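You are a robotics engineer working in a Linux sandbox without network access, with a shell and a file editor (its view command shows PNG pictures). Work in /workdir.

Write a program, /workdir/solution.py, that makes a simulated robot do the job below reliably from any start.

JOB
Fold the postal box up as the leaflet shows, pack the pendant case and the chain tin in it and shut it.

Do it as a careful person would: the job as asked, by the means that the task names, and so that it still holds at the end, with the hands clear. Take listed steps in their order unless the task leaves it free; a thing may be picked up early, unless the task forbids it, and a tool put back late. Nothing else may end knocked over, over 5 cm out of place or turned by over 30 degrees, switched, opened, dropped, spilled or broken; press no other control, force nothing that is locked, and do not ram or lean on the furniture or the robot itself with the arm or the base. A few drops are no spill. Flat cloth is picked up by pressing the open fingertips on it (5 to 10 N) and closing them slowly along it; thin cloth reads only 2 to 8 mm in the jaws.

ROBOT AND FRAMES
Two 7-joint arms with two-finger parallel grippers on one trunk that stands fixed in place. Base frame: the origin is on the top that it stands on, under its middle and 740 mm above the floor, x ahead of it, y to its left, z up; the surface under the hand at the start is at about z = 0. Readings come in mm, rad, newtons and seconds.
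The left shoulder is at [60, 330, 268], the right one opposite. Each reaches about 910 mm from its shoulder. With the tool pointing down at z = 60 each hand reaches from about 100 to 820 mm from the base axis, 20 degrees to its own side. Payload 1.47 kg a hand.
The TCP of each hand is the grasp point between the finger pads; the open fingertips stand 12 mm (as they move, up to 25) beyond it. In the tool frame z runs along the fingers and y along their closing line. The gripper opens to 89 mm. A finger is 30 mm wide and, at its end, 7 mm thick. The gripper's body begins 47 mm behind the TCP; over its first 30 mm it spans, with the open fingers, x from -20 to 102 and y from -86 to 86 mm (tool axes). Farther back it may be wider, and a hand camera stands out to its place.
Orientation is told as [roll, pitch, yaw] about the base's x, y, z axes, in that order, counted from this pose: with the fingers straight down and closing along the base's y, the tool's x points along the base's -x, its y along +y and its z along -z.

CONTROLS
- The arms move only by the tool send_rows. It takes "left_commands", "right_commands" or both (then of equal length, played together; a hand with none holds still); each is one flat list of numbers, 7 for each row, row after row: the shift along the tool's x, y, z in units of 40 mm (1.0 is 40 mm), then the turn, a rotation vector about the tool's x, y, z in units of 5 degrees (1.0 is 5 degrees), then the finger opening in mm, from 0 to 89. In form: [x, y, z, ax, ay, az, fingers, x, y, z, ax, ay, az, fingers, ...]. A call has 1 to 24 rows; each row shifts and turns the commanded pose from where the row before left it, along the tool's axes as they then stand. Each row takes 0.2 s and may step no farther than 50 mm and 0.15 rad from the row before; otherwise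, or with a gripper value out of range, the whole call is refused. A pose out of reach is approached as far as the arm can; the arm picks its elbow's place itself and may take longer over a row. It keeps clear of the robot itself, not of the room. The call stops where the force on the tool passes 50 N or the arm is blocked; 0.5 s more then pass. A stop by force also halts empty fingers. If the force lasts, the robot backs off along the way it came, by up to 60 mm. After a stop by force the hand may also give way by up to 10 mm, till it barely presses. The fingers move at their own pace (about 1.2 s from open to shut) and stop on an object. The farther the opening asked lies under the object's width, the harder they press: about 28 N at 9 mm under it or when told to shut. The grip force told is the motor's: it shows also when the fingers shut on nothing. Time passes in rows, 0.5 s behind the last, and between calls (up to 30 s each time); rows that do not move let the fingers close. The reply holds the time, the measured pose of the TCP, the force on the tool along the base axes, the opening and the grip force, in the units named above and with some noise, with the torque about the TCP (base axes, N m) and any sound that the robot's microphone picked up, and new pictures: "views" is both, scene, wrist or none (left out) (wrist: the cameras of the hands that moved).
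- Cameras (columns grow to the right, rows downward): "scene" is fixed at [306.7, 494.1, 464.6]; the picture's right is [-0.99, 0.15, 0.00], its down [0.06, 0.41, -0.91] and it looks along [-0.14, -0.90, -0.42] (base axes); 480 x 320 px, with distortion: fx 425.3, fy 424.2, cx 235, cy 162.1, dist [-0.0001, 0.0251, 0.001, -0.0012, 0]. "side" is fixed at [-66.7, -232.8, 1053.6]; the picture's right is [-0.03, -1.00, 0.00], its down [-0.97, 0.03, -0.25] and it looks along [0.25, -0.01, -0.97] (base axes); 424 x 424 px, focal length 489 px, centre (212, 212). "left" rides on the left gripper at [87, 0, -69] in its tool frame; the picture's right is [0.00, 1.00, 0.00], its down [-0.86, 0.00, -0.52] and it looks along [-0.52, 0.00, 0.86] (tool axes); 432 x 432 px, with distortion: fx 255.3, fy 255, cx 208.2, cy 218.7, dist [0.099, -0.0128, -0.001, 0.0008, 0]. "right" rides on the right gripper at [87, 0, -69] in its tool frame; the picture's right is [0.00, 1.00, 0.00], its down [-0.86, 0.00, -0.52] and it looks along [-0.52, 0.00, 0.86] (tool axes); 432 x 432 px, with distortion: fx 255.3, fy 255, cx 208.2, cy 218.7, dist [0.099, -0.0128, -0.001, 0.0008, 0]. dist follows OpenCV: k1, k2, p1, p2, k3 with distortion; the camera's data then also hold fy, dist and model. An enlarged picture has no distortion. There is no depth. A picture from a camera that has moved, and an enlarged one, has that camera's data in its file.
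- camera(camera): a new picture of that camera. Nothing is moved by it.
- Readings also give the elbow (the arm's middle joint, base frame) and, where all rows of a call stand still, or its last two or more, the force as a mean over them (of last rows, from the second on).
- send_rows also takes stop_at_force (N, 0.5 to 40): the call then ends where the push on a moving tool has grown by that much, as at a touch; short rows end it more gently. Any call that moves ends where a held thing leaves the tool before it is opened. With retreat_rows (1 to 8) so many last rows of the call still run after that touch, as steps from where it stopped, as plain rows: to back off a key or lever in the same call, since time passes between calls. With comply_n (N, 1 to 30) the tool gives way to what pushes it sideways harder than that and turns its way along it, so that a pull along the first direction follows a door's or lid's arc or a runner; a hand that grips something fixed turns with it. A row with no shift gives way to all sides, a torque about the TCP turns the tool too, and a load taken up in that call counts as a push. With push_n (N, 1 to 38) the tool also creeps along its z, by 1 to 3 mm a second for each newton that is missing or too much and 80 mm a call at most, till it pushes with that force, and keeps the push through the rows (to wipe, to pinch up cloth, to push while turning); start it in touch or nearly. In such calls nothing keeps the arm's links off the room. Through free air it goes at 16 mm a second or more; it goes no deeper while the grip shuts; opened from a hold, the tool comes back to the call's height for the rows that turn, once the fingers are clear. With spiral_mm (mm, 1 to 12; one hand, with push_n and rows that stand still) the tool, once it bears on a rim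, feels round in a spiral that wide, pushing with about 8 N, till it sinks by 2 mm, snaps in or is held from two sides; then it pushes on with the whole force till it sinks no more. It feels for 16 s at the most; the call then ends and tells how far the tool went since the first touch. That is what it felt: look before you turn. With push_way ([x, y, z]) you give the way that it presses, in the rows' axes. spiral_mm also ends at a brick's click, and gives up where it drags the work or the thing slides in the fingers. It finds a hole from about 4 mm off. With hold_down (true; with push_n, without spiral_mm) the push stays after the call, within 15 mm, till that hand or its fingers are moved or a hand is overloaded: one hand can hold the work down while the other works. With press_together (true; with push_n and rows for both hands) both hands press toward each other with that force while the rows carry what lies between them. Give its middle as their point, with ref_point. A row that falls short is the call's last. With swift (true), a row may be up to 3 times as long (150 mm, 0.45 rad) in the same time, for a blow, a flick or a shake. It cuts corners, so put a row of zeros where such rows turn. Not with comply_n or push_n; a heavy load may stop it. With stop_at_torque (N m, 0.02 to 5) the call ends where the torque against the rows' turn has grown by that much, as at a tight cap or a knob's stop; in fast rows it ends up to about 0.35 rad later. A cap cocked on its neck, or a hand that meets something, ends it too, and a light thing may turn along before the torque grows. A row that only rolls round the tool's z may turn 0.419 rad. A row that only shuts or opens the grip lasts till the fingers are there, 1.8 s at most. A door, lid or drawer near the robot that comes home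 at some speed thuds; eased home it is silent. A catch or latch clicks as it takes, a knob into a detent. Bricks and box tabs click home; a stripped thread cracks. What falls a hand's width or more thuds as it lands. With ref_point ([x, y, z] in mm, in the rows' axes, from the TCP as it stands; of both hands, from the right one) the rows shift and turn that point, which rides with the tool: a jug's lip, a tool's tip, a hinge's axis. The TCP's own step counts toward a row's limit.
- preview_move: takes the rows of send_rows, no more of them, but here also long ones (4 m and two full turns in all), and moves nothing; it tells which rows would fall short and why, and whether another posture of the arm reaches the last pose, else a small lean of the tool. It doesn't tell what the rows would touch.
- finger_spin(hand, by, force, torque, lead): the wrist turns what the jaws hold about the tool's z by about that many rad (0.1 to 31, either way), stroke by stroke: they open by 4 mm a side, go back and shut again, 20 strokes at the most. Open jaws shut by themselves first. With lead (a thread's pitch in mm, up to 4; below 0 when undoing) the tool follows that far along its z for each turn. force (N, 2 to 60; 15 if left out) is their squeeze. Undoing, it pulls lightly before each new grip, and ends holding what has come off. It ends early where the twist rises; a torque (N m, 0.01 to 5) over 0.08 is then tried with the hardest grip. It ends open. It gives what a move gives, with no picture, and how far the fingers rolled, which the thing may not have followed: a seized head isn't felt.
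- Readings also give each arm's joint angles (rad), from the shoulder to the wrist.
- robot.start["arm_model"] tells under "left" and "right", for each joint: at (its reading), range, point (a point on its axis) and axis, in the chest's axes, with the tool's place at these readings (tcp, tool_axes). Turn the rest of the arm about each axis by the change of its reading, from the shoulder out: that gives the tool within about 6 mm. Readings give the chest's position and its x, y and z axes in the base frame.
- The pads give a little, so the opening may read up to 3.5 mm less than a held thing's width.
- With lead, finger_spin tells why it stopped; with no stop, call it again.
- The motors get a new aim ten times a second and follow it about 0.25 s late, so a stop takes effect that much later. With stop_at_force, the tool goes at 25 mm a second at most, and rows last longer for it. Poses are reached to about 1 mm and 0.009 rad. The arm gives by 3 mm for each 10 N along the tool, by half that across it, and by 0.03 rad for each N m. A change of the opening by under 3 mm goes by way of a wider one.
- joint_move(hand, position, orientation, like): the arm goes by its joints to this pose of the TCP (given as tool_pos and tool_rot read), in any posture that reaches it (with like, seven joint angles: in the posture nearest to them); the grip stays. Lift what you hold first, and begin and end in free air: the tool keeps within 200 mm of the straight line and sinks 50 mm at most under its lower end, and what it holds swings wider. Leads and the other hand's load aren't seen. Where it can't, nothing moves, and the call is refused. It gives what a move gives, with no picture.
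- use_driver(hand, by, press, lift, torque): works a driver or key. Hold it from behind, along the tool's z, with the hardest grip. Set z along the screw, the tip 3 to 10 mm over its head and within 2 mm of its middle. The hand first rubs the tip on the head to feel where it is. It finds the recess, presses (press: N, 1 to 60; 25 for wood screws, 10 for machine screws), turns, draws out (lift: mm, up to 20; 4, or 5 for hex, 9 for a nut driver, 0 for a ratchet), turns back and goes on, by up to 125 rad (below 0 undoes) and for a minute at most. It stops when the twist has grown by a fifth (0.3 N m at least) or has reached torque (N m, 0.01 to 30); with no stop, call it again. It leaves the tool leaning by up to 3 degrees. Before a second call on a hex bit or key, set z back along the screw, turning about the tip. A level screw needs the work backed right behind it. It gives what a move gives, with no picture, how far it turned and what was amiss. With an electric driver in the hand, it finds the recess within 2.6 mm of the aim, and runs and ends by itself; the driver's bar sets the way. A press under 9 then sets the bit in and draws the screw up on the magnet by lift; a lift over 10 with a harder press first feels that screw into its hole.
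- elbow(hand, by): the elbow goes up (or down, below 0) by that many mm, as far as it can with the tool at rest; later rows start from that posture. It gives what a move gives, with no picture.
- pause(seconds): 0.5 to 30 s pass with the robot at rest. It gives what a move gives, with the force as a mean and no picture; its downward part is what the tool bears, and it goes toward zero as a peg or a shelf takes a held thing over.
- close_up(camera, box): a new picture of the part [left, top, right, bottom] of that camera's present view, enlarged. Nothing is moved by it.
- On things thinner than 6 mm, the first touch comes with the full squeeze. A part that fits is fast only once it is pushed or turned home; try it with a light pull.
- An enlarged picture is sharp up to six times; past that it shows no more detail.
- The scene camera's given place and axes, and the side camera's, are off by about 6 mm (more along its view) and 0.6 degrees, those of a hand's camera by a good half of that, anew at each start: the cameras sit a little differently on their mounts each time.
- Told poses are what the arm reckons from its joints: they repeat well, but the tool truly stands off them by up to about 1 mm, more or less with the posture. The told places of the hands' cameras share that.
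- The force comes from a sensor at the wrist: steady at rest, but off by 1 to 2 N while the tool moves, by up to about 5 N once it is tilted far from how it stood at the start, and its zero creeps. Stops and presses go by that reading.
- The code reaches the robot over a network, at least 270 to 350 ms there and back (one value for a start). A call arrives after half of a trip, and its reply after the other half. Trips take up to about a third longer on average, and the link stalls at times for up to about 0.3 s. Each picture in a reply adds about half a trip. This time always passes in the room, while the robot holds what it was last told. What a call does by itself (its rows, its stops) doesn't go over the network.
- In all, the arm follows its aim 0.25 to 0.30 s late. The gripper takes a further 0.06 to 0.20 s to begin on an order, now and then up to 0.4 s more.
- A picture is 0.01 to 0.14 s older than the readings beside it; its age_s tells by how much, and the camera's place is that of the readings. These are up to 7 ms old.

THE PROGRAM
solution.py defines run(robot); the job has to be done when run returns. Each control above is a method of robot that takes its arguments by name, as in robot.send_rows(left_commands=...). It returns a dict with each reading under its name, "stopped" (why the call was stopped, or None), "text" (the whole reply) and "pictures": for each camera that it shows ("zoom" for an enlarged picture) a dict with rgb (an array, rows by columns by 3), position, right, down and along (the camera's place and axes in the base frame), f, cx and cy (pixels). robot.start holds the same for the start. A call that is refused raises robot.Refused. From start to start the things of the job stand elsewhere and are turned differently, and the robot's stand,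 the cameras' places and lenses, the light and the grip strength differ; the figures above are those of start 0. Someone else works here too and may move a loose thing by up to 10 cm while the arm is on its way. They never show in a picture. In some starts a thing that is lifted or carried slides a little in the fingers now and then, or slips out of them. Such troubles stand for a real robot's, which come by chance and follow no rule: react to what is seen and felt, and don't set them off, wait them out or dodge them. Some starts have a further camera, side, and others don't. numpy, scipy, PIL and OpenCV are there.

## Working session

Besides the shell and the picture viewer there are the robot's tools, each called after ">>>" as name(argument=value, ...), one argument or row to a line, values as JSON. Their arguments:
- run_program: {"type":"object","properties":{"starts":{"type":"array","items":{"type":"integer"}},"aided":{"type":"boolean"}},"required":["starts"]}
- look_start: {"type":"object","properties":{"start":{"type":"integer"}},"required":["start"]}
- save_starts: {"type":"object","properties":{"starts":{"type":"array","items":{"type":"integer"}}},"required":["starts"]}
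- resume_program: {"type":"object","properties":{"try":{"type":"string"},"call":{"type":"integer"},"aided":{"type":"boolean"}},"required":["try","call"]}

Start 0 reads:
t: 0.0
left_tool_pos: [388.5, -48.2, 338.9]
left_tool_rot: [0.0, 0.0, 0.0]
left_force: [0.0, 0.0, 0.0]
left_wrist_torque: [0.0, 0.0, 0.0]
left_opening: 88.7
left_grasp_force: 0.1
left_joint angles: [0.757, 0.079, 0.103, 1.63, -0.007, 1.433, -2.279]
left_elbow: [110.9, 275.0, 556.1]
right_tool_pos: [68.6, -730.5, 236.1]
right_tool_rot: [0.0, 0.0, 0.0]
right_force: [0.0, 0.0, 0.0]
right_wrist_torque: [0.0, 0.0, 0.0]
right_opening: 88.7
right_grasp_force: 0.1
right_joint angles: [-1.491, -0.234, -0.054, 2.264, -0.014, 1.112, 1.604]
right_elbow: [55.9, -312.9, 564.9]
chest position: [0.1, -0.1, 268.1]
chest axes: [[1.0, 0.0004, 0.0], [-0.0004, 1.0, 0.0], [0.0, 0.0, 1.0]]
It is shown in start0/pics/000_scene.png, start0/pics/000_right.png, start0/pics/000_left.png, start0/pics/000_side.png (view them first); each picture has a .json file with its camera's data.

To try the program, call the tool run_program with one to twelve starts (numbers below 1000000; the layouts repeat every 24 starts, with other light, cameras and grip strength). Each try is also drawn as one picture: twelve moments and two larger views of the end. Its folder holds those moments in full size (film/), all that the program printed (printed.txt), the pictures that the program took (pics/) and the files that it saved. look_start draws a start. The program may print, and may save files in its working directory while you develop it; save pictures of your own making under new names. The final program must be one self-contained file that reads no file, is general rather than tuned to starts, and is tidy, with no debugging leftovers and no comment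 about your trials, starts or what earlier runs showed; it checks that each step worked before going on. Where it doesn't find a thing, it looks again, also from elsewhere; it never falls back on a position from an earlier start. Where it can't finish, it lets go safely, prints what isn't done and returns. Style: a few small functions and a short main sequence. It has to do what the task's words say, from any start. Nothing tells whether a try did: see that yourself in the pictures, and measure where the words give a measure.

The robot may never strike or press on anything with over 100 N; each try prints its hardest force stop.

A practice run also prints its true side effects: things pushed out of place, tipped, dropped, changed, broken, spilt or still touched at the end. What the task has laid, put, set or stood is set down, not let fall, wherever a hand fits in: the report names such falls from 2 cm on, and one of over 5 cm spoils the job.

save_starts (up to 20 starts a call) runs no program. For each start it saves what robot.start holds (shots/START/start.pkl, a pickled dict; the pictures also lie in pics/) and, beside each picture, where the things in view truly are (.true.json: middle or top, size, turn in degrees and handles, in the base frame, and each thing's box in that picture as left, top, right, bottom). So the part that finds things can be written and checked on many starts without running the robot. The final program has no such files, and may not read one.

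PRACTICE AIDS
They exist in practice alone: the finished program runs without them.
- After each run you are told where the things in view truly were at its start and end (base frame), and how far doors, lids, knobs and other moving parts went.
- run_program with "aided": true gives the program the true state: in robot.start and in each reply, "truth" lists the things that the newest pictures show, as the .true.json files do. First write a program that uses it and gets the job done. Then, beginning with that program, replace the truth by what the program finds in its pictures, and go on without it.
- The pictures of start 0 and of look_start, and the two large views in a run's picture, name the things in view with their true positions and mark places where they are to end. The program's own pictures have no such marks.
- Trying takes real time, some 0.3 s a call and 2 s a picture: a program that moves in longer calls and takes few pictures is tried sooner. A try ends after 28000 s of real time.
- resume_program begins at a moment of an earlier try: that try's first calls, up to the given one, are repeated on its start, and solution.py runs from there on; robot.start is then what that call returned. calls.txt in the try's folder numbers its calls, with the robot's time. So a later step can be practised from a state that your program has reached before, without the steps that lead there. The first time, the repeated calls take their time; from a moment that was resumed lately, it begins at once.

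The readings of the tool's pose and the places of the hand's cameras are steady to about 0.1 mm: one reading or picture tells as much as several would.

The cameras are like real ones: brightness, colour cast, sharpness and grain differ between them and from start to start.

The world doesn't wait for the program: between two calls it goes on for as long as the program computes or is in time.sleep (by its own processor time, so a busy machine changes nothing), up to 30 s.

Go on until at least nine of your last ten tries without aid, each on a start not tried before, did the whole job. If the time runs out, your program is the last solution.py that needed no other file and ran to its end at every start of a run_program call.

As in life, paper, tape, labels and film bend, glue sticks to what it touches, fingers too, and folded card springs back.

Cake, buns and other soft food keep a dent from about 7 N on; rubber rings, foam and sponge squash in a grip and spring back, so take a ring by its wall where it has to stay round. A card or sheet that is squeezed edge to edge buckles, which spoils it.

```bash
cd /workdir; ls -laR . | head -60; for f in start0/pics/*.json; do echo $f; cat $f; echo; done; nproc; free -g; python3 -V
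```

```text
.:
total 16
drwxr-xr-x  4 agent agent 4096 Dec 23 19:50 .
drwxr-xr-x 22 root  root  4096 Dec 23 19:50 ..
drwxr-xr-x  2 agent agent 4096 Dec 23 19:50 pics
drwxr-xr-x  3 agent agent 4096 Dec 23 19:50 start0

./pics:
total 8
drwxr-xr-x 2 agent agent 4096 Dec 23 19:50 .
drwxr-xr-x 4 agent agent 4096 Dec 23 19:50 ..

./start0:
total 12
drwxr-xr-x 3 agent agent 4096 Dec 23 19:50 .
drwxr-xr-x 4 agent agent 4096 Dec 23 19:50 ..
drwxr-xr-x 2 agent agent 4096 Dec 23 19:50 pics

./start0/pics:
total 936
drwxr-xr-x 2 agent agent   4096 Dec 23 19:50 .
drwxr-xr-x 3 agent agent   4096 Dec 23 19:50 ..
-rw-r--r-- 1 agent agent    270 Jan  1  1970 000_left.json
-rw-r--r-- 1 agent agent 283678 Jan  1  1970 000_left.png
-rw-r--r-- 1 agent agent    269 Jan  1  1970 000_right.json
-rw-r--r-- 1 agent agent 221475 Jan  1  1970 000_right.png
-rw-r--r-- 1 agent agent    272 Jan  1  1970 000_scene.json
-rw-r--r-- 1 agent agent 202308 Jan  1  1970 000_scene.png
-rw-r--r-- 1 agent agent    197 Jan  1  1970 000_side.json
-rw-r--r-- 1 agent agent 216587 Jan  1  1970 000_side.png
start0/pics/000_left.json
{"position": [302.2, -46.6, 408.2], "right": [-0.0003, 1.0, 0.0012], "down": [0.8557, -0.0004, 0.5174], "along": [0.5174, 0.0011, -0.8557], "f": 255.3, "cx": 208.2, "cy": 218.7, "fy": 255.0, "dist": [0.099, -0.0128, -0.001, 0.0008, 0], "model": "radial", "age_s": 0.052}
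start0/pics/000_right.json
{"position": [-18.5, -730.7, 304.1], "right": [0.0003, 1.0, 0.0014], "down": [0.8556, -0.0009, 0.5177], "along": [0.5177, 0.0011, -0.8556], "f": 255.3, "cx": 208.2, "cy": 218.7, "fy": 255.0, "dist": [0.099, -0.0128, -0.001, 0.0008, 0], "model": "radial", "age_s": 0.04}
start0/pics/000_scene.json
{"position": [306.7, 494.1, 464.6], "right": [-0.9885, 0.1509, 0.0], "down": [0.0629, 0.4121, -0.909], "along": [-0.1372, -0.8985, -0.4169], "f": 425.3, "cx": 235.0, "cy": 162.1, "fy": 424.2, "dist": [-0.0001, 0.0251, 0.001, -0.0012, 0], "model": "radial", "age_s": 0.053}
start0/pics/000_side.json
{"position": [-66.7, -232.8, 1053.6], "right": [-0.0276, -0.9996, 0.0], "down": [-0.968, 0.0267, -0.2496], "along": [0.2496, -0.0069, -0.9683], "f": 489.3, "cx": 212.0, "cy": 212.0, "age_s": 0.031}
2
               total        used        free      shared  buff/cache   available
Mem:               3           0           3           0           0           3
Swap:              0           0           0
Python 3.13.15
```

View /workdir/start0/pics/000_scene.png

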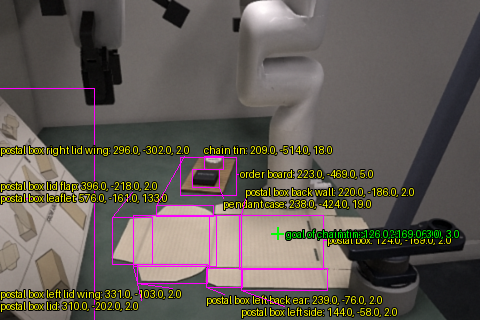

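View /workdir/start0/pics/000_right.png

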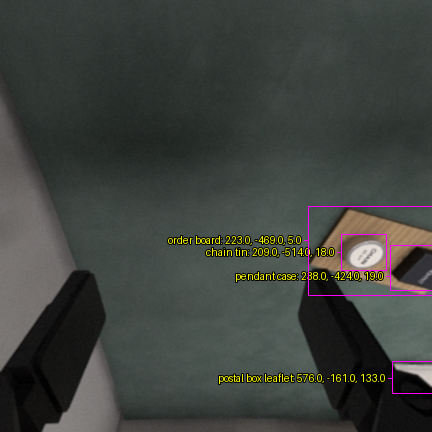

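View /workdir/start0/pics/000_left.png

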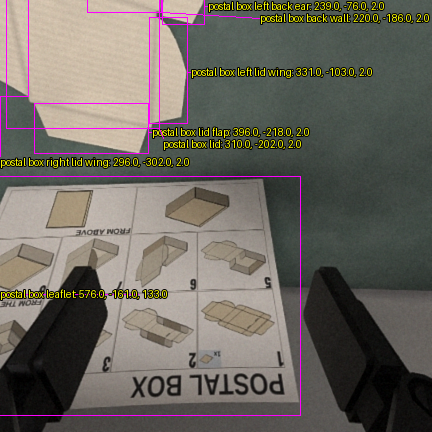

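View /workdir/start0/pics/000_side.png

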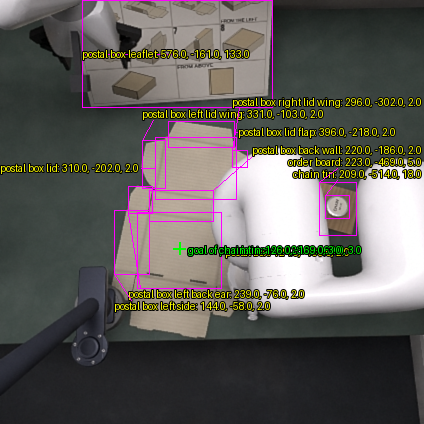

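>>> save_starts(
  starts=[0,1,2,3,4,5,6,7,8,9,10,11],
)

```text
shots/0: start.pkl, pics/000_scene.true.json, pics/000_right.true.json, pics/000_left.true.json, pics/000_side.true.json
shots/1: start.pkl, pics/000_scene.true.json, pics/000_right.true.json, pics/000_left.true.json, pics/000_side.true.json
shots/2: start.pkl, pics/000_scene.true.json, pics/000_right.true.json, pics/000_left.true.json, pics/000_side.true.json
shots/3: start.pkl, pics/000_scene.true.json, pics/000_right.true.json, pics/000_left.true.json, pics/000_side.true.json
shots/4: start.pkl, pics/000_scene.true.json, pics/000_right.true.json, pics/000_left.true.json, pics/000_side.true.json
shots/5: start.pkl, pics/000_scene.true.json, pics/000_right.true.json, pics/000_left.true.json, pics/000_side.true.json
shots/6: start.pkl, pics/000_scene.true.json, pics/000_right.true.json, pics/000_left.true.json, pics/000_side.true.json
shots/7: start.pkl, pics/000_scene.true.json, pics/000_right.true.json, pics/000_left.true.json, pics/000_side.true.json
shots/8: start.pkl, pics/000_scene.true.json, pics/000_right.true.json, pics/000_left.true.json, pics/000_side.true.json
shots/9: start.pkl, pics/000_scene.true.json, pics/000_right.true.json, pics/000_left.true.json, pics/000_side.true.json
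shots/10: start.pkl, pics/000_scene.true.json, pics/000_right.true.json, pics/000_left.true.json, pics/000_side.true.json
shots/11: start.pkl, pics/000_scene.true.json, pics/000_right.true.json, pics/000_left.true.json, pics/000_side.true.json
```

>>> save_starts(
  starts=[12,13,14,15,16,17,18,19,20,21,22,23],
)

```text
shots/12: start.pkl, pics/000_scene.true.json, pics/000_right.true.json, pics/000_left.true.json, pics/000_side.true.json
shots/13: start.pkl, pics/000_scene.true.json, pics/000_right.true.json, pics/000_left.true.json, pics/000_side.true.json
shots/14: start.pkl, pics/000_scene.true.json, pics/000_right.true.json, pics/000_left.true.json, pics/000_side.true.json
shots/15: start.pkl, pics/000_scene.true.json, pics/000_right.true.json, pics/000_left.true.json, pics/000_side.true.json
shots/16: start.pkl, pics/000_scene.true.json, pics/000_right.true.json, pics/000_left.true.json, pics/000_side.true.json
shots/17: start.pkl, pics/000_scene.true.json, pics/000_right.true.json, pics/000_left.true.json, pics/000_side.true.json
shots/18: start.pkl, pics/000_scene.true.json, pics/000_right.true.json, pics/000_left.true.json, pics/000_side.true.json
shots/19: start.pkl, pics/000_scene.true.json, pics/000_right.true.json, pics/000_left.true.json, pics/000_side.true.json
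shots/20: start.pkl, pics/000_scene.true.json, pics/000_right.true.json, pics/000_left.true.json, pics/000_side.true.json
shots/21: start.pkl, pics/000_scene.true.json, pics/000_right.true.json, pics/000_left.true.json, pics/000_side.true.json
shots/22: start.pkl, pics/000_scene.true.json, pics/000_right.true.json, pics/000_left.true.json, pics/000_side.true.json
shots/23: start.pkl, pics/000_scene.true.json, pics/000_right.true.json, pics/000_left.true.json, pics/000_side.true.json
```

```bash
cd /workdir; ls shots/0 shots/0/pics; python3 -c "
import json,pickle
for c in ['scene','left']:
    d=json.load(open(f'shots/0/pics/000_{c}.true.json'))
    print(c)
    for t in (d if isinstance(d,list) else [d]): print(json.dumps(t))
s=pickle.load(open('shots/0/start.pkl','rb'))
for k,v in s.items():
    if k!='pictures': print(k,':',v)
for k,v in s['pictures'].items(): print(k,{a:(b if a!='rgb' else b.shape) for a,b in v.items()})
"; pip list 2>/dev/null
```

```text
shots/0:
pics
start.pkl

shots/0/pics:
000_left.json
000_left.png
000_left.true.json
000_right.json
000_right.png
000_right.true.json
000_scene.json
000_scene.png
000_scene.true.json
000_side.json
000_side.png
000_side.true.json
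scene
{"time_s": 0.0, "things": [{"name": "postal box", "centre": [124.0, -169.0, 2.0], "size": [173.0, 143.0, 3.0], "yaw": -100.0, "tilt": 0, "foot_top_z": [0.0, 3.0], "box": [239, 215, 323, 269]}, {"name": "pendant case", "centre": [238.0, -424.0, 19.0], "size": [54.0, 54.0, 19.0], "yaw": -18.0, "tilt": 0, "foot_top_z": [9.0, 28.0], "box": [192, 169, 219, 187]}, {"name": "postal box inside", "top": [126.0, -169.0, 3.0], "size": [146.0, 106.0], "yaw": -100.0}, {"name": "chain tin", "centre": [209.0, -514.0, 18.0], "size": [49.0, 49.0, 18.0], "yaw": -18.0, "tilt": 0, "foot_top_z": [9.0, 27.0], "box": [204, 156, 223, 169]}, {"name": "postal box leaflet", "centre": [576.0, -161.0, 133.0], "size": [420.0, 193.0, 265.0], "yaw": -87.0, "tilt": 0, "foot_top_z": [0.0, 265.0], "box": [-15, 88, 94, 328]}, {"name": "postal box left lid wing", "centre": [331.0, -103.0, 2.0], "handles": [[346.0, -90.0, 2.0]], "moves": "turns", "axis": [0.98, -0.18, 0.0], "pivot": [325.0, -122.0, 2.0], "now": 0.0, "shut_open": [90.0, 0.0], "box": [137, 264, 207, 283]}, {"name": "postal box left back ear", "centre": [239.0, -76.0, 2.0], "handles": [[259.0, -90.0, 2.0]], "moves": "turns", "axis": [-0.18, -0.98, 0.0], "pivot": [211.0, -70.0, 2.0], "now": 0.0, "shut_open": [90.0, 0.0], "box": [206, 268, 242, 287]}, {"name": "postal box lid flap", "centre": [396.0, -218.0, 2.0], "handles": [[410.0, -220.0, 2.0]], "moves": "turns", "axis": [-0.18, -0.98, 0.0], "pivot": [376.0, -214.0, 2.0], "now": 0.0, "shut_open": [90.0, 0.0], "box": [112, 217, 152, 264]}, {"name": "postal box lid", "centre": [310.0, -202.0, 2.0], "moves": "turns", "axis": [-0.18, -0.98, 0.0], "pivot": [245.0, -191.0, 2.0], "now": 0.0, "shut_open": [90.0, 0.0], "box": [133, 215, 216, 266]}, {"name": "order board", "centre": [223.0, -469.0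, 5.0], "size": [100.0, 190.0, 9.0], "yaw": -18.0, "tilt": 0, "foot_top_z": [0.0, 9.0], "box": [180, 157, 236, 195]}, {"name": "postal box back wall", "centre": [220.0, -186.0, 2.0], "moves": "turns", "axis": [-0.18, -0.98, 0.0], "pivot": [195.0, -181.0, 2.0], "now": -0.0, "shut_open": [90.0, 0.0], "box": [209, 215, 241, 268]}, {"name": "postal box left side", "centre": [144.0, -58.0, 2.0], "moves": "turns", "axis": [0.98, -0.18, 0.0], "pivot": [139.0, -84.0, 2.0], "now": -0.0, "shut_open": [90.0, 0.0], "box": [241, 268, 327, 290]}, {"name": "postal box right lid wing", "centre": [296.0, -302.0, 2.0], "handles": [[305.0, -320.0, 2.0]], "moves": "turns", "axis": [-0.98, 0.18, 0.0], "pivot": [296.0, -283.0, 2.0], "now": 0.0, "shut_open": [90.0, 0.0], "box": [156, 205, 213, 216]}]}
left
{"time_s": 0.0, "things": [{"name": "postal box", "centre": [124.0, -169.0, 2.0], "size": [173.0, 143.0, 3.0], "yaw": -100.0, "tilt": 0, "foot_top_z": [0.0, 3.0]}, {"name": "pendant case", "centre": [238.0, -424.0, 19.0], "size": [54.0, 54.0, 19.0], "yaw": -18.0, "tilt": 0, "foot_top_z": [9.0, 28.0]}, {"name": "postal box inside", "top": [126.0, -169.0, 3.0], "size": [146.0, 106.0], "yaw": -100.0}, {"name": "chain tin", "centre": [209.0, -514.0, 18.0], "size": [49.0, 49.0, 18.0], "yaw": -18.0, "tilt": 0, "foot_top_z": [9.0, 27.0]}, {"name": "postal box leaflet", "centre": [576.0, -161.0, 133.0], "size": [420.0, 193.0, 265.0], "yaw": -87.0, "tilt": 0, "foot_top_z": [0.0, 265.0], "box": [-24, 176, 300, 415]}, {"name": "postal box left lid wing", "centre": [331.0, -103.0, 2.0], "handles": [[346.0, -90.0, 2.0]], "moves": "turns", "axis": [0.98, -0.18, 0.0], "pivot": [325.0, -122.0, 2.0], "now": 0.0, "shut_open": [90.0, 0.0], "box": [149, 17, 187, 123]}, {"name": "postal box left back ear", "centre":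 [239.0, -76.0, 2.0], "handles": [[259.0, -90.0, 2.0]], "moves": "turns", "axis": [-0.18, -0.98, 0.0], "pivot": [211.0, -70.0, 2.0], "now": 0.0, "shut_open": [90.0, 0.0], "box": [162, -7, 204, 24]}, {"name": "postal box lid flap", "centre": [396.0, -218.0, 2.0], "handles": [[410.0, -220.0, 2.0]], "moves": "turns", "axis": [-0.18, -0.98, 0.0], "pivot": [376.0, -214.0, 2.0], "now": 0.0, "shut_open": [90.0, 0.0], "box": [34, 103, 148, 153]}, {"name": "postal box lid", "centre": [310.0, -202.0, 2.0], "moves": "turns", "axis": [-0.18, -0.98, 0.0], "pivot": [245.0, -191.0, 2.0], "now": 0.0, "shut_open": [90.0, 0.0], "box": [6, -15, 159, 128]}, {"name": "order board", "centre": [223.0, -469.0, 5.0], "size": [100.0, 190.0, 9.0], "yaw": -18.0, "tilt": 0, "foot_top_z": [0.0, 9.0]}, {"name": "postal box back wall", "centre": [220.0, -186.0, 2.0], "moves": "turns", "axis": [-0.18, -0.98, 0.0], "pivot": [195.0, -181.0, 2.0], "now": -0.0, "shut_open": [90.0, 0.0], "box": [87, -10, 161, 12]}, {"name": "postal box left side", "centre": [144.0, -58.0, 2.0], "moves": "turns", "axis": [0.98, -0.18, 0.0], "pivot": [139.0, -84.0, 2.0], "now": -0.0, "shut_open": [90.0, 0.0]}, {"name": "postal box right lid wing", "centre": [296.0, -302.0, 2.0], "handles": [[305.0, -320.0, 2.0]], "moves": "turns", "axis": [-0.98, 0.18, 0.0], "pivot": [296.0, -283.0, 2.0], "now": 0.0, "shut_open": [90.0, 0.0], "box": [-28, -17, 28, 96]}]}
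stopped : None
text : t: 0.0
left_tool_pos: [388.5, -48.2, 338.9]
left_tool_rot: [0.0, 0.0, 0.0]
left_force: [0.0, 0.0, 0.0]
left_wrist_torque: [0.0, 0.0, 0.0]
left_opening: 88.7
left_grasp_force: 0.1
left_joint angles: [0.757, 0.079, 0.103, 1.63, -0.007, 1.433, -2.279]
left_elbow: [110.9, 275.0, 556.1]
right_tool_pos: [68.6, -730.5, 236.1]
right_tool_rot: [0.0, 0.0, 0.0]
right_force: [0.0, 0.0, 0.0]
right_wrist_torque: [0.0, 0.0, 0.0]
right_opening: 88.7
right_grasp_force: 0.1
right_joint angles: [-1.491, -0.234, -0.054, 2.264, -0.014, 1.112, 1.604]
right_elbow: [55.9, -312.9, 564.9]
chest position: [0.1, -0.1, 268.1]
chest axes: [[1.0, 0.0004, 0.0], [-0.0004, 1.0, 0.0], [0.0, 0.0, 1.0]]
t : 0.0
left_tool_pos : [388.5, -48.2, 338.9]
left_tool_rot : [0.0, 0.0, 0.0]
left_force : [0.0, 0.0, 0.0]
left_wrist_torque : [0.0, 0.0, 0.0]
left_opening : 88.7
left_grasp_force : 0.1
left_joint angles : [0.757, 0.079, 0.103, 1.63, -0.007, 1.433, -2.279]
left_elbow : [110.9, 275.0, 556.1]
right_tool_pos : [68.6, -730.5, 236.1]
right_tool_rot : [0.0, 0.0, 0.0]
right_force : [0.0, 0.0, 0.0]
right_wrist_torque : [0.0, 0.0, 0.0]
right_opening : 88.7
right_grasp_force : 0.1
right_joint angles : [-1.491, -0.234, -0.054, 2.264, -0.014, 1.112, 1.604]
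right_elbow : [55.9, -312.9, 564.9]
chest position : [0.1, -0.1, 268.1]
chest axes : [[1.0, 0.0004, 0.0], [-0.0004, 1.0, 0.0], [0.0, 0.0, 1.0]]
arm_model : {'left': {'at': [0.75835, 0.07802, 0.10245, 1.63084, -0.00785, 1.43309, -2.27957], 'range': [[-3.05433, 3.05433], [-2.02458, 2.05949], [-3.05433, 3.05433], [-0.05236, 3.15905], [-3.05433, 3.05433], [-1.65806, 3.10669], [-3.05433, 3.05433]], 'point': [[60.0, 330.0, 0.0], [60.0, 330.0, 0.0], [76.6, 314.3, 292.1], [110.7, 274.6, 288.1], [339.1, 9.5, 317.8], [339.1, 9.5, 317.8], [388.5, -48.2, 220.8]], 'axis': [[0.0, 0.0, -1.0], [0.6877, 0.726, 0.0], [-0.0566, 0.0536, -0.997], [0.7581, 0.6521, -0.008], [-0.6451, 0.7516, 0.1372], [0.7588, 0.6513, -0.0002], [0.0002, 0.0001, 1.0]], 'slides': [False, False, False, False, False, False, False], 'tcp': [388.5, -48.2, 71.0], 'tool_axes': [[-1.0, -0.0005, 0.0002], [-0.0005, 1.0, -0.0001], [-0.0002, -0.0001, -1.0]]}, 'right': {'at': [-1.49121, -0.2344, -0.05445, 2.26404, -0.01431, 1.1116, 1.60396], 'range': [[-3.05433, 3.05433], [-2.02458, 2.05949], [-3.05433, 3.05433], [-0.05236, 3.15905], [-3.05433, 3.05433], [-1.65806, 3.10669], [-3.05433, 3.05433]], 'point': [[60.0, -330.0, 0.0], [60.0, -330.0, 0.0], [54.6, -262.1, 285.0], [55.8, -313.2, 297.2], [65.9, -654.4, 214.9], [65.9, -654.4, 214.9], [68.4, -730.4, 117.9]], 'axis': [[0.0, 0.0, 1.0], [0.9968, 0.0795, 0.0], [-0.0185, 0.2316, 0.9726], [0.9996, 0.0265, 0.0127], [0.0294, -0.896, -0.4431], [0.9995, 0.0328, -0.0002], [-0.0002, -0.0002, -1.0]], 'slides': [False, False, False, False, False, False, False], 'tcp': [68.3, -730.4, -31.9], 'tool_axes': [[-1.0, 0.0003, 0.0002], [0.0003, 1.0, -0.0002], [-0.0002, -0.0002, -1.0]]}}
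scene {'position': array([306.7, 494.1, 464.6]), 'right': array([-0.9885,  0.1509,  0.    ]), 'down': array([ 0.0629,  0.4121, -0.909 ]), 'along': array([-0.1372, -0.8985, -0.4169]), 'f': 425.3, 'cx': 235.0, 'cy': 162.1, 'fy': 424.2, 'dist': array([-0.0001,  0.0251,  0.001 , -0.0012,  0.    ]), 'model': 'radial', 'age_s': 0.053, 'rgb': (320, 480, 3)}
right {'position': array([ -18.5, -730.7,  304.1]), 'right': array([3.0e-04, 1.0e+00, 1.4e-03]), 'down': array([ 0.8556, -0.0009,  0.5177]), 'along': array([ 0.5177,  0.0011, -0.8556]), 'f': 255.3, 'cx': 208.2, 'cy': 218.7, 'fy': 255.0, 'dist': array([ 0.099 , -0.0128, -0.001 ,  0.0008,  0.    ]), 'model': 'radial', 'age_s': 0.04, 'rgb': (432, 432, 3)}
left {'position': array([302.2, -46.6, 408.2]), 'right': array([-3.0e-04,  1.0e+00,  1.2e-03]), 'down': array([ 8.557e-01, -4.000e-04,  5.174e-01]), 'along': array([ 0.5174,  0.0011, -0.8557]), 'f': 255.3, 'cx': 208.2, 'cy': 218.7, 'fy': 255.0, 'dist': array([ 0.099 , -0.0128, -0.001 ,  0.0008,  0.    ]), 'model': 'radial', 'age_s': 0.052, 'rgb': (432, 432, 3)}
side {'position': array([ -66.7, -232.8, 1053.6]), 'right': array([-0.0276, -0.9996,  0.    ]), 'down': array([-0.968 ,  0.0267, -0.2496]), 'along': array([ 0.2496, -0.0069, -0.9683]), 'f': 489.3, 'cx': 212.0, 'cy': 212.0, 'age_s': 0.031, 'rgb': (424, 424, 3)}
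```

```bash
cd /workdir; python3 -c "
import json,pickle,numpy as np
for s in range(24):
    th={}
    for c in ['scene','left','right','side']:
        try: d=json.load(open(f'shots/{s}/pics/000_{c}.true.json'))
        except Exception as e: continue
        for t in d['things']: th[t['name']]=t
    st=pickle.load(open(f'shots/{s}/start.pkl','rb'))
    print(s, 'L',st['left_tool_pos'],'R',st['right_tool_pos'], 'cam',st['pictures']['scene']['position'], list(st['pictures']))
    for n in ['postal box','postal box inside','pendant case','chain tin','order board','postal box leaflet']:
        t=th.get(n)
        if t: print('    ',n,t.get('centre',t.get('top')),t['size'],t['yaw'])
    print('    other',[n for n in th if not n.startswith('postal box') and n not in ('pendant case','chain tin','order board')])
" | head -200; python3 -c "import numpy,scipy,cv2,PIL;print(numpy.__version__,scipy.__version__,cv2.__version__)"; python3 -c "import mujoco"; python3 -c "import matplotlib"; which gcc g++
```

```text
0 L [388.5, -48.2, 338.9] R [68.6, -730.5, 236.1] cam [306.7 494.1 464.6] ['scene', 'right', 'left', 'side']
     postal box [124.0, -169.0, 2.0] [173.0, 143.0, 3.0] -100.0
     postal box inside [126.0, -169.0, 3.0] [146.0, 106.0] -100.0
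     pendant case [238.0, -424.0, 19.0] [54.0, 54.0, 19.0] -18.0
     chain tin [209.0, -514.0, 18.0] [49.0, 49.0, 18.0] -18.0
     order board [223.0, -469.0, 5.0] [100.0, 190.0, 9.0] -18.0
     postal box leaflet [576.0, -161.0, 133.0] [420.0, 193.0, 265.0] -87.0
    other []
1 L [377.3, 448.4, 342.7] R [554.1, 8.6, 246.3] cam [-380.  -371.7  399.5] ['scene', 'right', 'left', 'side']
     postal box [145.0, 158.0, 2.0] [173.0, 143.0, 3.0] -79.0
     postal box inside [147.0, 159.0, 3.0] [146.0, 106.0] -79.0
     pendant case [245.0, -72.0, 19.0] [54.0, 54.0, 19.0] -101.0
     chain tin [153.0, -55.0, 18.0] [49.0, 49.0, 18.0] -101.0
     order board [199.0, -64.0, 5.0] [100.0, 190.0, 9.0] -101.0
     postal box leaflet [581.0, 172.0, 133.0] [420.0, 193.0, 265.0] -93.0
    other []
2 L [68.7, 729.9, 341.9] R [462.6, 14.6, 337.5] cam [ 859.8 -252.1  346.6] ['scene', 'right', 'left', 'side']
     postal box [138.0, 157.0, 2.0] [173.0, 143.0, 3.0] 114.0
     postal box inside [136.0, 156.0, 3.0] [146.0, 106.0] 114.0
     pendant case [105.0, 505.0, 19.0] [54.0, 54.0, 19.0] 99.0
     chain tin [197.0, 519.0, 18.0] [49.0, 49.0, 18.0] 99.0
     order board [151.0, 512.0, 5.0] [100.0, 190.0, 9.0] 99.0
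    other []
3 L [456.8, 193.6, 297.4] R [368.9, -130.1, 333.5] cam [491.9 745.4 424.3] ['scene', 'right', 'left', 'side']
     postal box [176.0, 117.0, 2.0] [173.0, 143.0, 3.0] -77.0
     postal box inside [178.0, 117.0, 3.0] [146.0, 106.0] -77.0
     pendant case [174.0, -179.0, 19.0] [54.0, 54.0, 19.0] 121.0
     chain tin [255.0, -130.0, 18.0] [49.0, 49.0, 18.0] 121.0
     order board [215.0, -154.0, 5.0] [100.0, 190.0, 9.0] 121.0
     postal box leaflet [573.0, 54.0, 133.0] [420.0, 193.0, 265.0] -94.0
    other []
4 L [383.6, 258.8, 315.7] R [489.6, -56.1, 265.8] cam [540.7 838.8 315.3] ['scene', 'right', 'left', 'side']
     postal box [172.0, 146.0, 2.0] [173.0, 143.0, 3.0] -87.0
     postal box inside [174.0, 146.0, 3.0] [146.0, 106.0] -87.0
     pendant case [214.0, -80.0, 19.0] [54.0, 54.0, 19.0] 68.0
     chain tin [301.0, -115.0, 18.0] [49.0, 49.0, 18.0] 68.0
     order board [258.0, -97.0, 5.0] [100.0, 190.0, 9.0] 68.0
     postal box leaflet [595.0, 167.0, 133.0] [420.0, 193.0, 265.0] -90.0
    other []
5 L [355.8, 164.1, 331.0] R [433.2, -163.4, 234.5] cam [539.7 776.8 413. ] ['scene', 'right', 'left', 'side']
     postal box [176.0, 151.0, 2.0] [173.0, 143.0, 3.0] -62.0
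     postal box inside [178.0, 152.0, 3.0] [146.0, 106.0] -62.0
     pendant case [227.0, -252.0, 19.0] [54.0, 54.0, 19.0] 158.0
     chain tin [262.0, -164.0, 18.0] [49.0, 49.0, 18.0] 158.0
     order board [245.0, -208.0, 5.0] [100.0, 190.0, 9.0] 158.0
     postal box leaflet [570.0, 59.0, 133.0] [420.0, 193.0, 265.0] -89.0
    other []
6 L [361.1, 289.1, 342.9] R [377.3, -102.6, 293.3] cam [-20.  -41.6 968.3] ['scene', 'right', 'left', 'side']
     postal box [125.0, 140.0, 2.0] [173.0, 143.0, 3.0] -89.0
     postal box inside [127.0, 140.0, 3.0] [146.0, 106.0] -89.0
     pendant case [218.0, -125.0, 19.0] [54.0, 54.0, 19.0] -78.0
     chain tin [127.0, -145.0, 18.0] [49.0, 49.0, 18.0] -78.0
     order board [172.0, -135.0, 5.0] [100.0, 190.0, 9.0] -78.0
     postal box leaflet [550.0, 91.0, 133.0] [420.0, 193.0, 265.0] -87.0
    other []
7 L [541.5, 309.6, 242.7] R [450.9, -104.3, 268.9] cam [325.1 916.4 447. ] ['scene', 'right', 'left', 'side']
     postal box [186.0, 140.0, 2.0] [173.0, 143.0, 3.0] -54.0
     postal box inside [188.0, 141.0, 3.0] [146.0, 106.0] -54.0
     pendant case [184.0, -195.0, 19.0] [54.0, 54.0, 19.0] -168.0
     chain tin [163.0, -103.0, 18.0] [49.0, 49.0, 18.0] -168.0
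     order board [173.0, -149.0, 5.0] [100.0, 190.0, 9.0] -168.0
     postal box leaflet [601.0, 235.0, 133.0] [420.0, 193.0, 265.0] -94.0
    other []
8 L [449.4, 249.0, 325.4] R [364.8, -142.1, 322.9] cam [603.3 800.  407.4] ['scene', 'right', 'left', 'side']
     postal box [193.0, 130.0, 2.0] [173.0, 143.0, 3.0] -55.0
     postal box inside [194.0, 131.0, 3.0] [146.0, 106.0] -55.0
     pendant case [284.0, -104.0, 19.0] [54.0, 54.0, 19.0] -64.0
     chain tin [200.0, -145.0, 18.0] [49.0, 49.0, 18.0] -64.0
     order board [242.0, -124.0, 5.0] [100.0, 190.0, 9.0] -64.0
     postal box leaflet [580.0, 154.0, 133.0] [420.0, 193.0, 265.0] -85.0
    other []
9 L [436.5, 152.6, 267.2] R [421.9, -190.2, 285.8] cam [416.2 821.4 375.3] ['scene', 'right', 'left', 'side']
     postal box [160.0, 141.0, 2.0] [173.0, 143.0, 3.0] -114.0
     postal box inside [162.0, 140.0, 3.0] [146.0, 106.0] -114.0
     pendant case [259.0, -211.0, 19.0] [54.0, 54.0, 19.0] -76.0
     chain tin [167.0, -233.0, 18.0] [49.0, 49.0, 18.0] -76.0
     order board [213.0, -222.0, 5.0] [100.0, 190.0, 9.0] -76.0
     postal box leaflet [588.0, -12.0, 133.0] [420.0, 193.0, 265.0] -88.0
    other []
10 L [428.1, 476.3, 250.5] R [462.4, 13.2, 291.5] cam [ 567.8 1048.1  323.9] ['scene', 'right', 'left', 'side']
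     postal box [207.0, 289.0, 2.0] [173.0, 143.0, 3.0] -1.0
     postal box inside [207.0, 290.0, 3.0] [146.0, 106.0] -1.0
     pendant case [227.0, -50.0, 19.0] [54.0, 54.0, 19.0] -92.0
     chain tin [133.0, -48.0, 18.0] [49.0, 49.0, 18.0] -92.0
     order board [180.0, -49.0, 5.0] [100.0, 190.0, 9.0] -92.0
     postal box leaflet [573.0, 122.0, 133.0] [420.0, 193.0, 265.0] -86.0
    other ['polishing cloth']
11 L [394.0, 242.8, 269.8] R [444.5, -128.8, 258.6] cam [457.4 919.7 365.7] ['scene', 'right', 'left', 'side']
     postal box [231.0, 139.0, 2.0] [173.0, 143.0, 3.0] -20.0
     postal box inside [232.0, 141.0, 3.0] [146.0, 106.0] -20.0
     pendant case [220.0, -180.0, 19.0] [54.0, 54.0, 19.0] -89.0
     chain tin [126.0, -181.0, 18.0] [49.0, 49.0, 18.0] -89.0
     order board [173.0, -181.0, 5.0] [100.0, 190.0, 9.0] -89.0
     postal box leaflet [571.0, 47.0, 133.0] [420.0, 193.0, 265.0] -95.0
    other []
12 L [360.1, 290.7, 334.7] R [381.3, -89.6, 334.5] cam [-106.4   -6.9  774. ] ['scene', 'right', 'left', 'side']
     postal box [132.0, 172.0, 2.0] [173.0, 143.0, 3.0] -98.0
     postal box inside [134.0, 172.0, 3.0] [146.0, 106.0] -98.0
     pendant case [241.0, -149.0, 19.0] [54.0, 54.0, 19.0] -75.0
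     chain tin [150.0, -173.0, 18.0] [49.0, 49.0, 18.0] -75.0
     order board [195.0, -161.0, 5.0] [100.0, 190.0, 9.0] -75.0
     postal box leaflet [587.0, 235.0, 133.0] [420.0, 193.0, 265.0] -84.0
    other []
13 L [68.3, 730.7, 343.0] R [384.8, 72.5, 309.6] cam [ 490.3 -461.2  377.1] ['scene', 'right', 'left', 'side']
     postal box [145.0, 136.0, 2.0] [173.0, 143.0, 3.0] 75.0
     postal box inside [143.0, 136.0, 3.0] [146.0, 106.0] 75.0
     pendant case [206.0, 528.0, 19.0] [54.0, 54.0, 19.0] -36.0
     chain tin [151.0, 452.0, 18.0] [49.0, 49.0, 18.0] -36.0
     order board [179.0, 490.0, 5.0] [100.0, 190.0, 9.0] -36.0
    other []
14 L [462.7, 12.3, 308.5] R [453.9, -380.8, 249.8] cam [458.1 797.3 462.3] ['scene', 'right', 'left', 'side']
     postal box [248.0, 96.0, 2.0] [173.0, 143.0, 3.0] 56.0
     postal box inside [247.0, 97.0, 3.0] [146.0, 106.0] 56.0
     pendant case [271.0, -249.0, 19.0] [54.0, 54.0, 19.0] -110.0
     chain tin [183.0, -217.0, 18.0] [49.0, 49.0, 18.0] -110.0
     order board [227.0, -233.0, 5.0] [100.0, 190.0, 9.0] -110.0
     postal box leaflet [570.0, 175.0, 133.0] [420.0, 193.0, 265.0] -91.0
    other []
15 L [448.4, 115.2, 245.6] R [395.9, -239.1, 297.2] cam [534.1 721.2 482.2] ['scene', 'right', 'left', 'side']
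     postal box [150.0, 135.0, 2.0] [173.0, 143.0, 3.0] -94.0
     postal box inside [151.0, 135.0, 3.0] [146.0, 106.0] -94.0
     pendant case [224.0, -185.0, 19.0] [54.0, 54.0, 19.0] -123.0
     chain tin [146.0, -133.0, 18.0] [49.0, 49.0, 18.0] -123.0
     order board [185.0, -159.0, 5.0] [100.0, 190.0, 9.0] -123.0
     postal box leaflet [603.0, 85.0, 133.0] [420.0, 193.0, 265.0] -89.0
    other []
16 L [354.5, 166.5, 324.5] R [436.0, -155.9, 260.7] cam [ -64.  -185.1  966.2] ['scene', 'right', 'left', 'side']
     postal box [139.0, 140.0, 2.0] [173.0, 143.0, 3.0] -78.0
     postal box inside [141.0, 140.0, 3.0] [146.0, 106.0] -78.0
     pendant case [236.0, -207.0, 19.0] [54.0, 54.0, 19.0] 150.0
     chain tin [282.0, -125.0, 18.0] [49.0, 49.0, 18.0] 150.0
     order board [259.0, -166.0, 5.0] [100.0, 190.0, 9.0] 150.0
     postal box leaflet [603.0, 127.0, 133.0] [420.0, 193.0, 265.0] -93.0
    other []
17 L [382.0, 85.3, 330.5] R [421.9, -190.9, 309.8] cam [451.5 830.1 346.1] ['scene', 'right', 'left', 'side']
     postal box [178.0, 119.0, 2.0] [173.0, 143.0, 3.0] -61.0
     postal box inside [180.0, 120.0, 3.0] [146.0, 106.0] -61.0
     pendant case [279.0, -198.0, 19.0] [54.0, 54.0, 19.0] -21.0
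     chain tin [246.0, -286.0, 18.0] [49.0, 49.0, 18.0] -21.0
     order board [262.0, -242.0, 5.0] [100.0, 190.0, 9.0] -21.0
     postal box leaflet [617.0, 131.0, 133.0] [420.0, 193.0, 265.0] -90.0
    other []
18 L [381.6, 262.0, 314.2] R [447.4, -116.8, 284.3] cam [-428.8 -488.6  296.9] ['scene', 'right', 'left', 'side']
     postal box [146.0, 158.0, 2.0] [173.0, 143.0, 3.0] -64.0
     postal box inside [148.0, 159.0, 3.0] [146.0, 106.0] -64.0
     pendant case [228.0, -221.0, 19.0] [54.0, 54.0, 19.0] -169.0
     chain tin [210.0, -128.0, 18.0] [49.0, 49.0, 18.0] -169.0
     order board [219.0, -174.0, 5.0] [100.0, 190.0, 9.0] -169.0
     postal box leaflet [600.0, 138.0, 133.0] [420.0, 193.0, 265.0] -93.0
    other []
19 L [460.5, -42.9, 243.2] R [186.1, -710.1, 303.0] cam [445.3 493.  421.5] ['scene', 'right', 'left', 'side']
     postal box [247.0, -236.0, 2.0] [173.0, 143.0, 3.0] 24.0
     postal box inside [247.0, -235.0, 3.0] [146.0, 106.0] 24.0
     pendant case [55.0, -698.0, 19.0] [54.0, 54.0, 19.0] -161.0
     chain tin [25.0, -609.0, 18.0] [49.0, 49.0, 18.0] -161.0
     order board [40.0, -654.0, 5.0] [100.0, 190.0, 9.0] -161.0
     postal box leaflet [561.0, -379.0, 133.0] [420.0, 193.0, 265.0] -98.0
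    other ['polishing cloth']
20 L [440.8, 140.8, 251.2] R [450.6, -337.7, 253.3] cam [ 119.  -123.9 1071.1] ['scene', 'right', 'left', 'side']
     postal box [94.0, -184.0, 2.0] [173.0, 143.0, 3.0] 89.0
     postal box inside [93.0, -184.0, 3.0] [146.0, 106.0] 89.0
     pendant case [119.0, 198.0, 19.0] [54.0, 54.0, 19.0] 9.0
     chain tin [134.0, 105.0, 18.0] [49.0, 49.0, 18.0] 9.0
     order board [126.0, 151.0, 5.0] [100.0, 190.0, 9.0] 9.0
    other []
21 L [466.9, 298.8, 267.1] R [440.6, -141.5, 244.6] cam [-915.8 1830.4  631. ] ['scene', 'right', 'left', 'side']
     postal box [69.0, 164.0, 2.0] [173.0, 143.0, 3.0] -71.0
     postal box inside [71.0, 165.0, 3.0] [146.0, 106.0] -71.0
     pendant case [215.0, -76.0, 19.0] [54.0, 54.0, 19.0] -15.0
     chain tin [191.0, -167.0, 18.0] [49.0, 49.0, 18.0] -15.0
     order board [203.0, -122.0, 5.0] [100.0, 190.0, 9.0] -15.0
     postal box leaflet [534.0, 173.0, 133.0] [420.0, 193.0, 265.0] -87.0
    other []
22 L [377.3, 267.4, 297.8] R [381.0, -91.4, 329.2] cam [-884.2 1844.8  572.3] ['scene', 'right', 'left', 'side']
     postal box [168.0, 151.0, 2.0] [173.0, 143.0, 3.0] -90.0
     postal box inside [170.0, 151.0, 3.0] [146.0, 106.0] -90.0
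     pendant case [86.0, -155.0, 19.0] [54.0, 54.0, 19.0] 75.0
     chain tin [177.0, -180.0, 18.0] [49.0, 49.0, 18.0] 75.0
     order board [131.0, -167.0, 5.0] [100.0, 190.0, 9.0] 75.0
     postal box leaflet [574.0, 122.0, 133.0] [420.0, 193.0, 265.0] -100.0
    other []
23 L [415.3, 205.9, 288.5] R [363.8, -146.3, 324.7] cam [-418.3 -487.9  509.2] ['scene', 'right', 'left', 'side']
     postal box [166.0, 152.0, 2.0] [173.0, 143.0, 3.0] -56.0
     postal box inside [167.0, 153.0, 3.0] [146.0, 106.0] -56.0
     pendant case [208.0, -199.0, 19.0] [54.0, 54.0, 19.0] 28.0
     chain tin [253.0, -281.0, 18.0] [49.0, 49.0, 18.0] 28.0
     order board [231.0, -240.0, 5.0] [100.0, 190.0, 9.0] 28.0
     postal box leaflet [595.0, 187.0, 133.0] [420.0, 193.0, 265.0] -95.0
    other []
2.3.5 1.16.1 4.12.0Traceback (most recent call last):
  File "<string>", line 1, in <module>
    import matplotlib
ModuleNotFoundError: No module named 'matplotlib'
which: no gcc in (/usr/local/sbin:/usr/local/bin:/usr/sbin:/usr/bin:/sbin:/bin)
which: no g++ in (/usr/local/sbin:/usr/local/bin:/usr/sbin:/usr/bin:/sbin:/bin)
```

```bash
cd /workdir; mkdir -p v; python3 -c "
import pickle,numpy as np
from PIL import Image
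ims=[]
for s in range(24):
    st=pickle.load(open(f'shots/{s}/start.pkl','rb'))
    ims.append(st['pictures']['scene']['rgb'])
for k in range(2):
    rows=[np.hstack(ims[k*12+r*3:k*12+r*3+3]) for r in range(4)]
    Image.fromarray(np.vstack(rows)).save(f'v/scenes{k}.png')
"
```

```text
(no output)
```

View /workdir/v/scenes0.png

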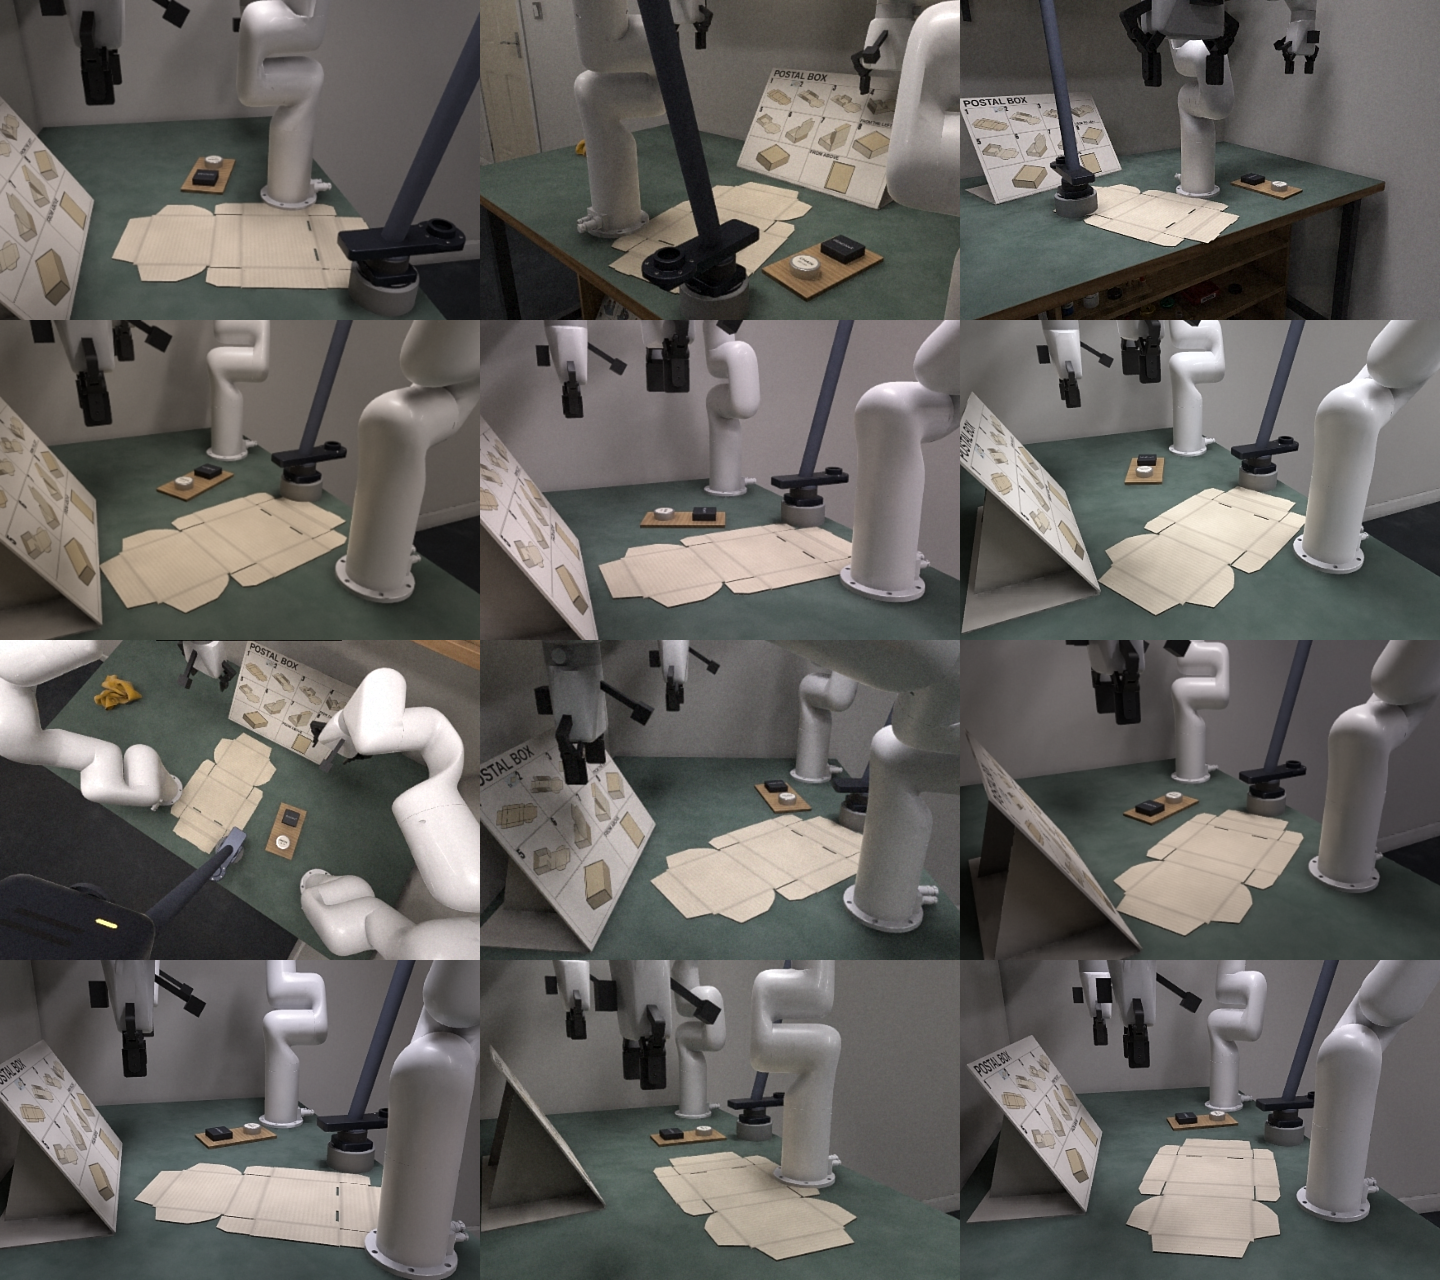

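View /workdir/v/scenes1.png

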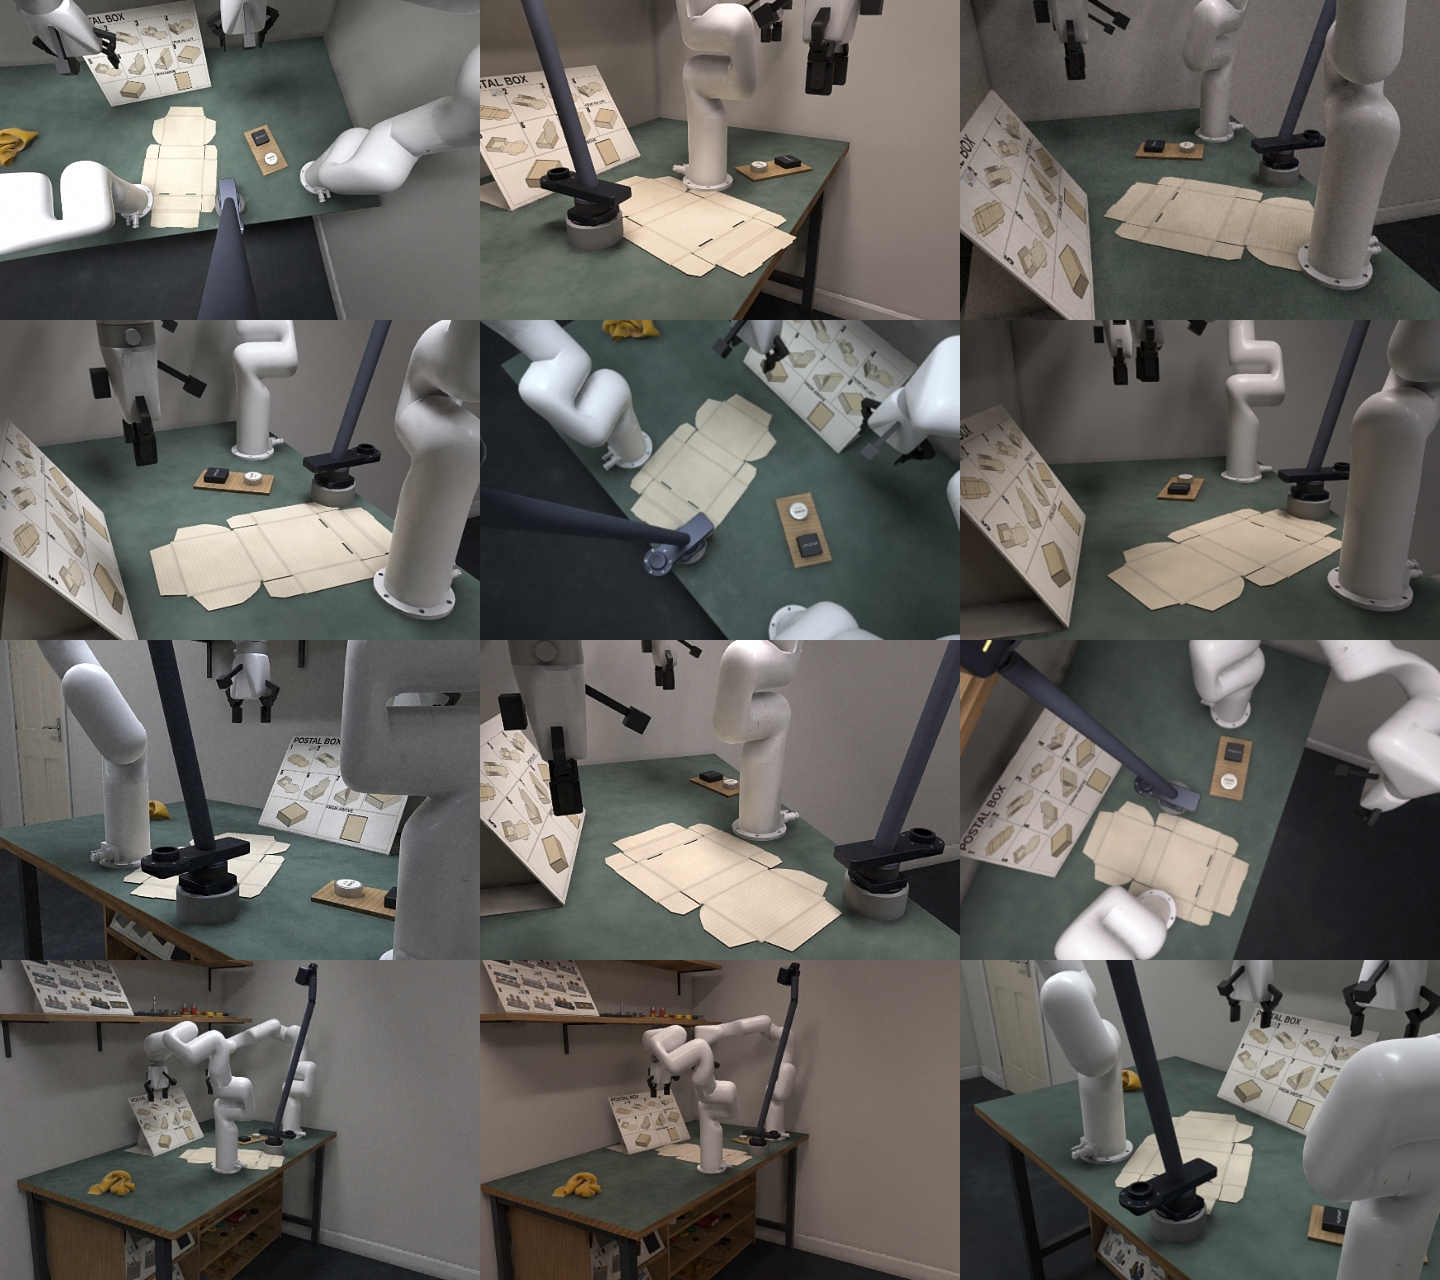

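```bash
cd /workdir; python3 -c "
import pickle,numpy as np
from PIL import Image, ImageDraw
ims=[]
for s in range(24):
    st=pickle.load(open(f'shots/{s}/start.pkl','rb'))
    im=Image.fromarray(st['pictures']['side']['rgb']).resize((300,300)); ImageDraw.Draw(im).text((3,3),str(s),fill=(255,255,0))
    ims.append(np.array(im))
rows=[np.hstack(ims[r*6:r*6+6]) for r in range(4)]
Image.fromarray(np.vstack(rows)).save(f'v/sides.png')
"
```

```text
(no output)
```

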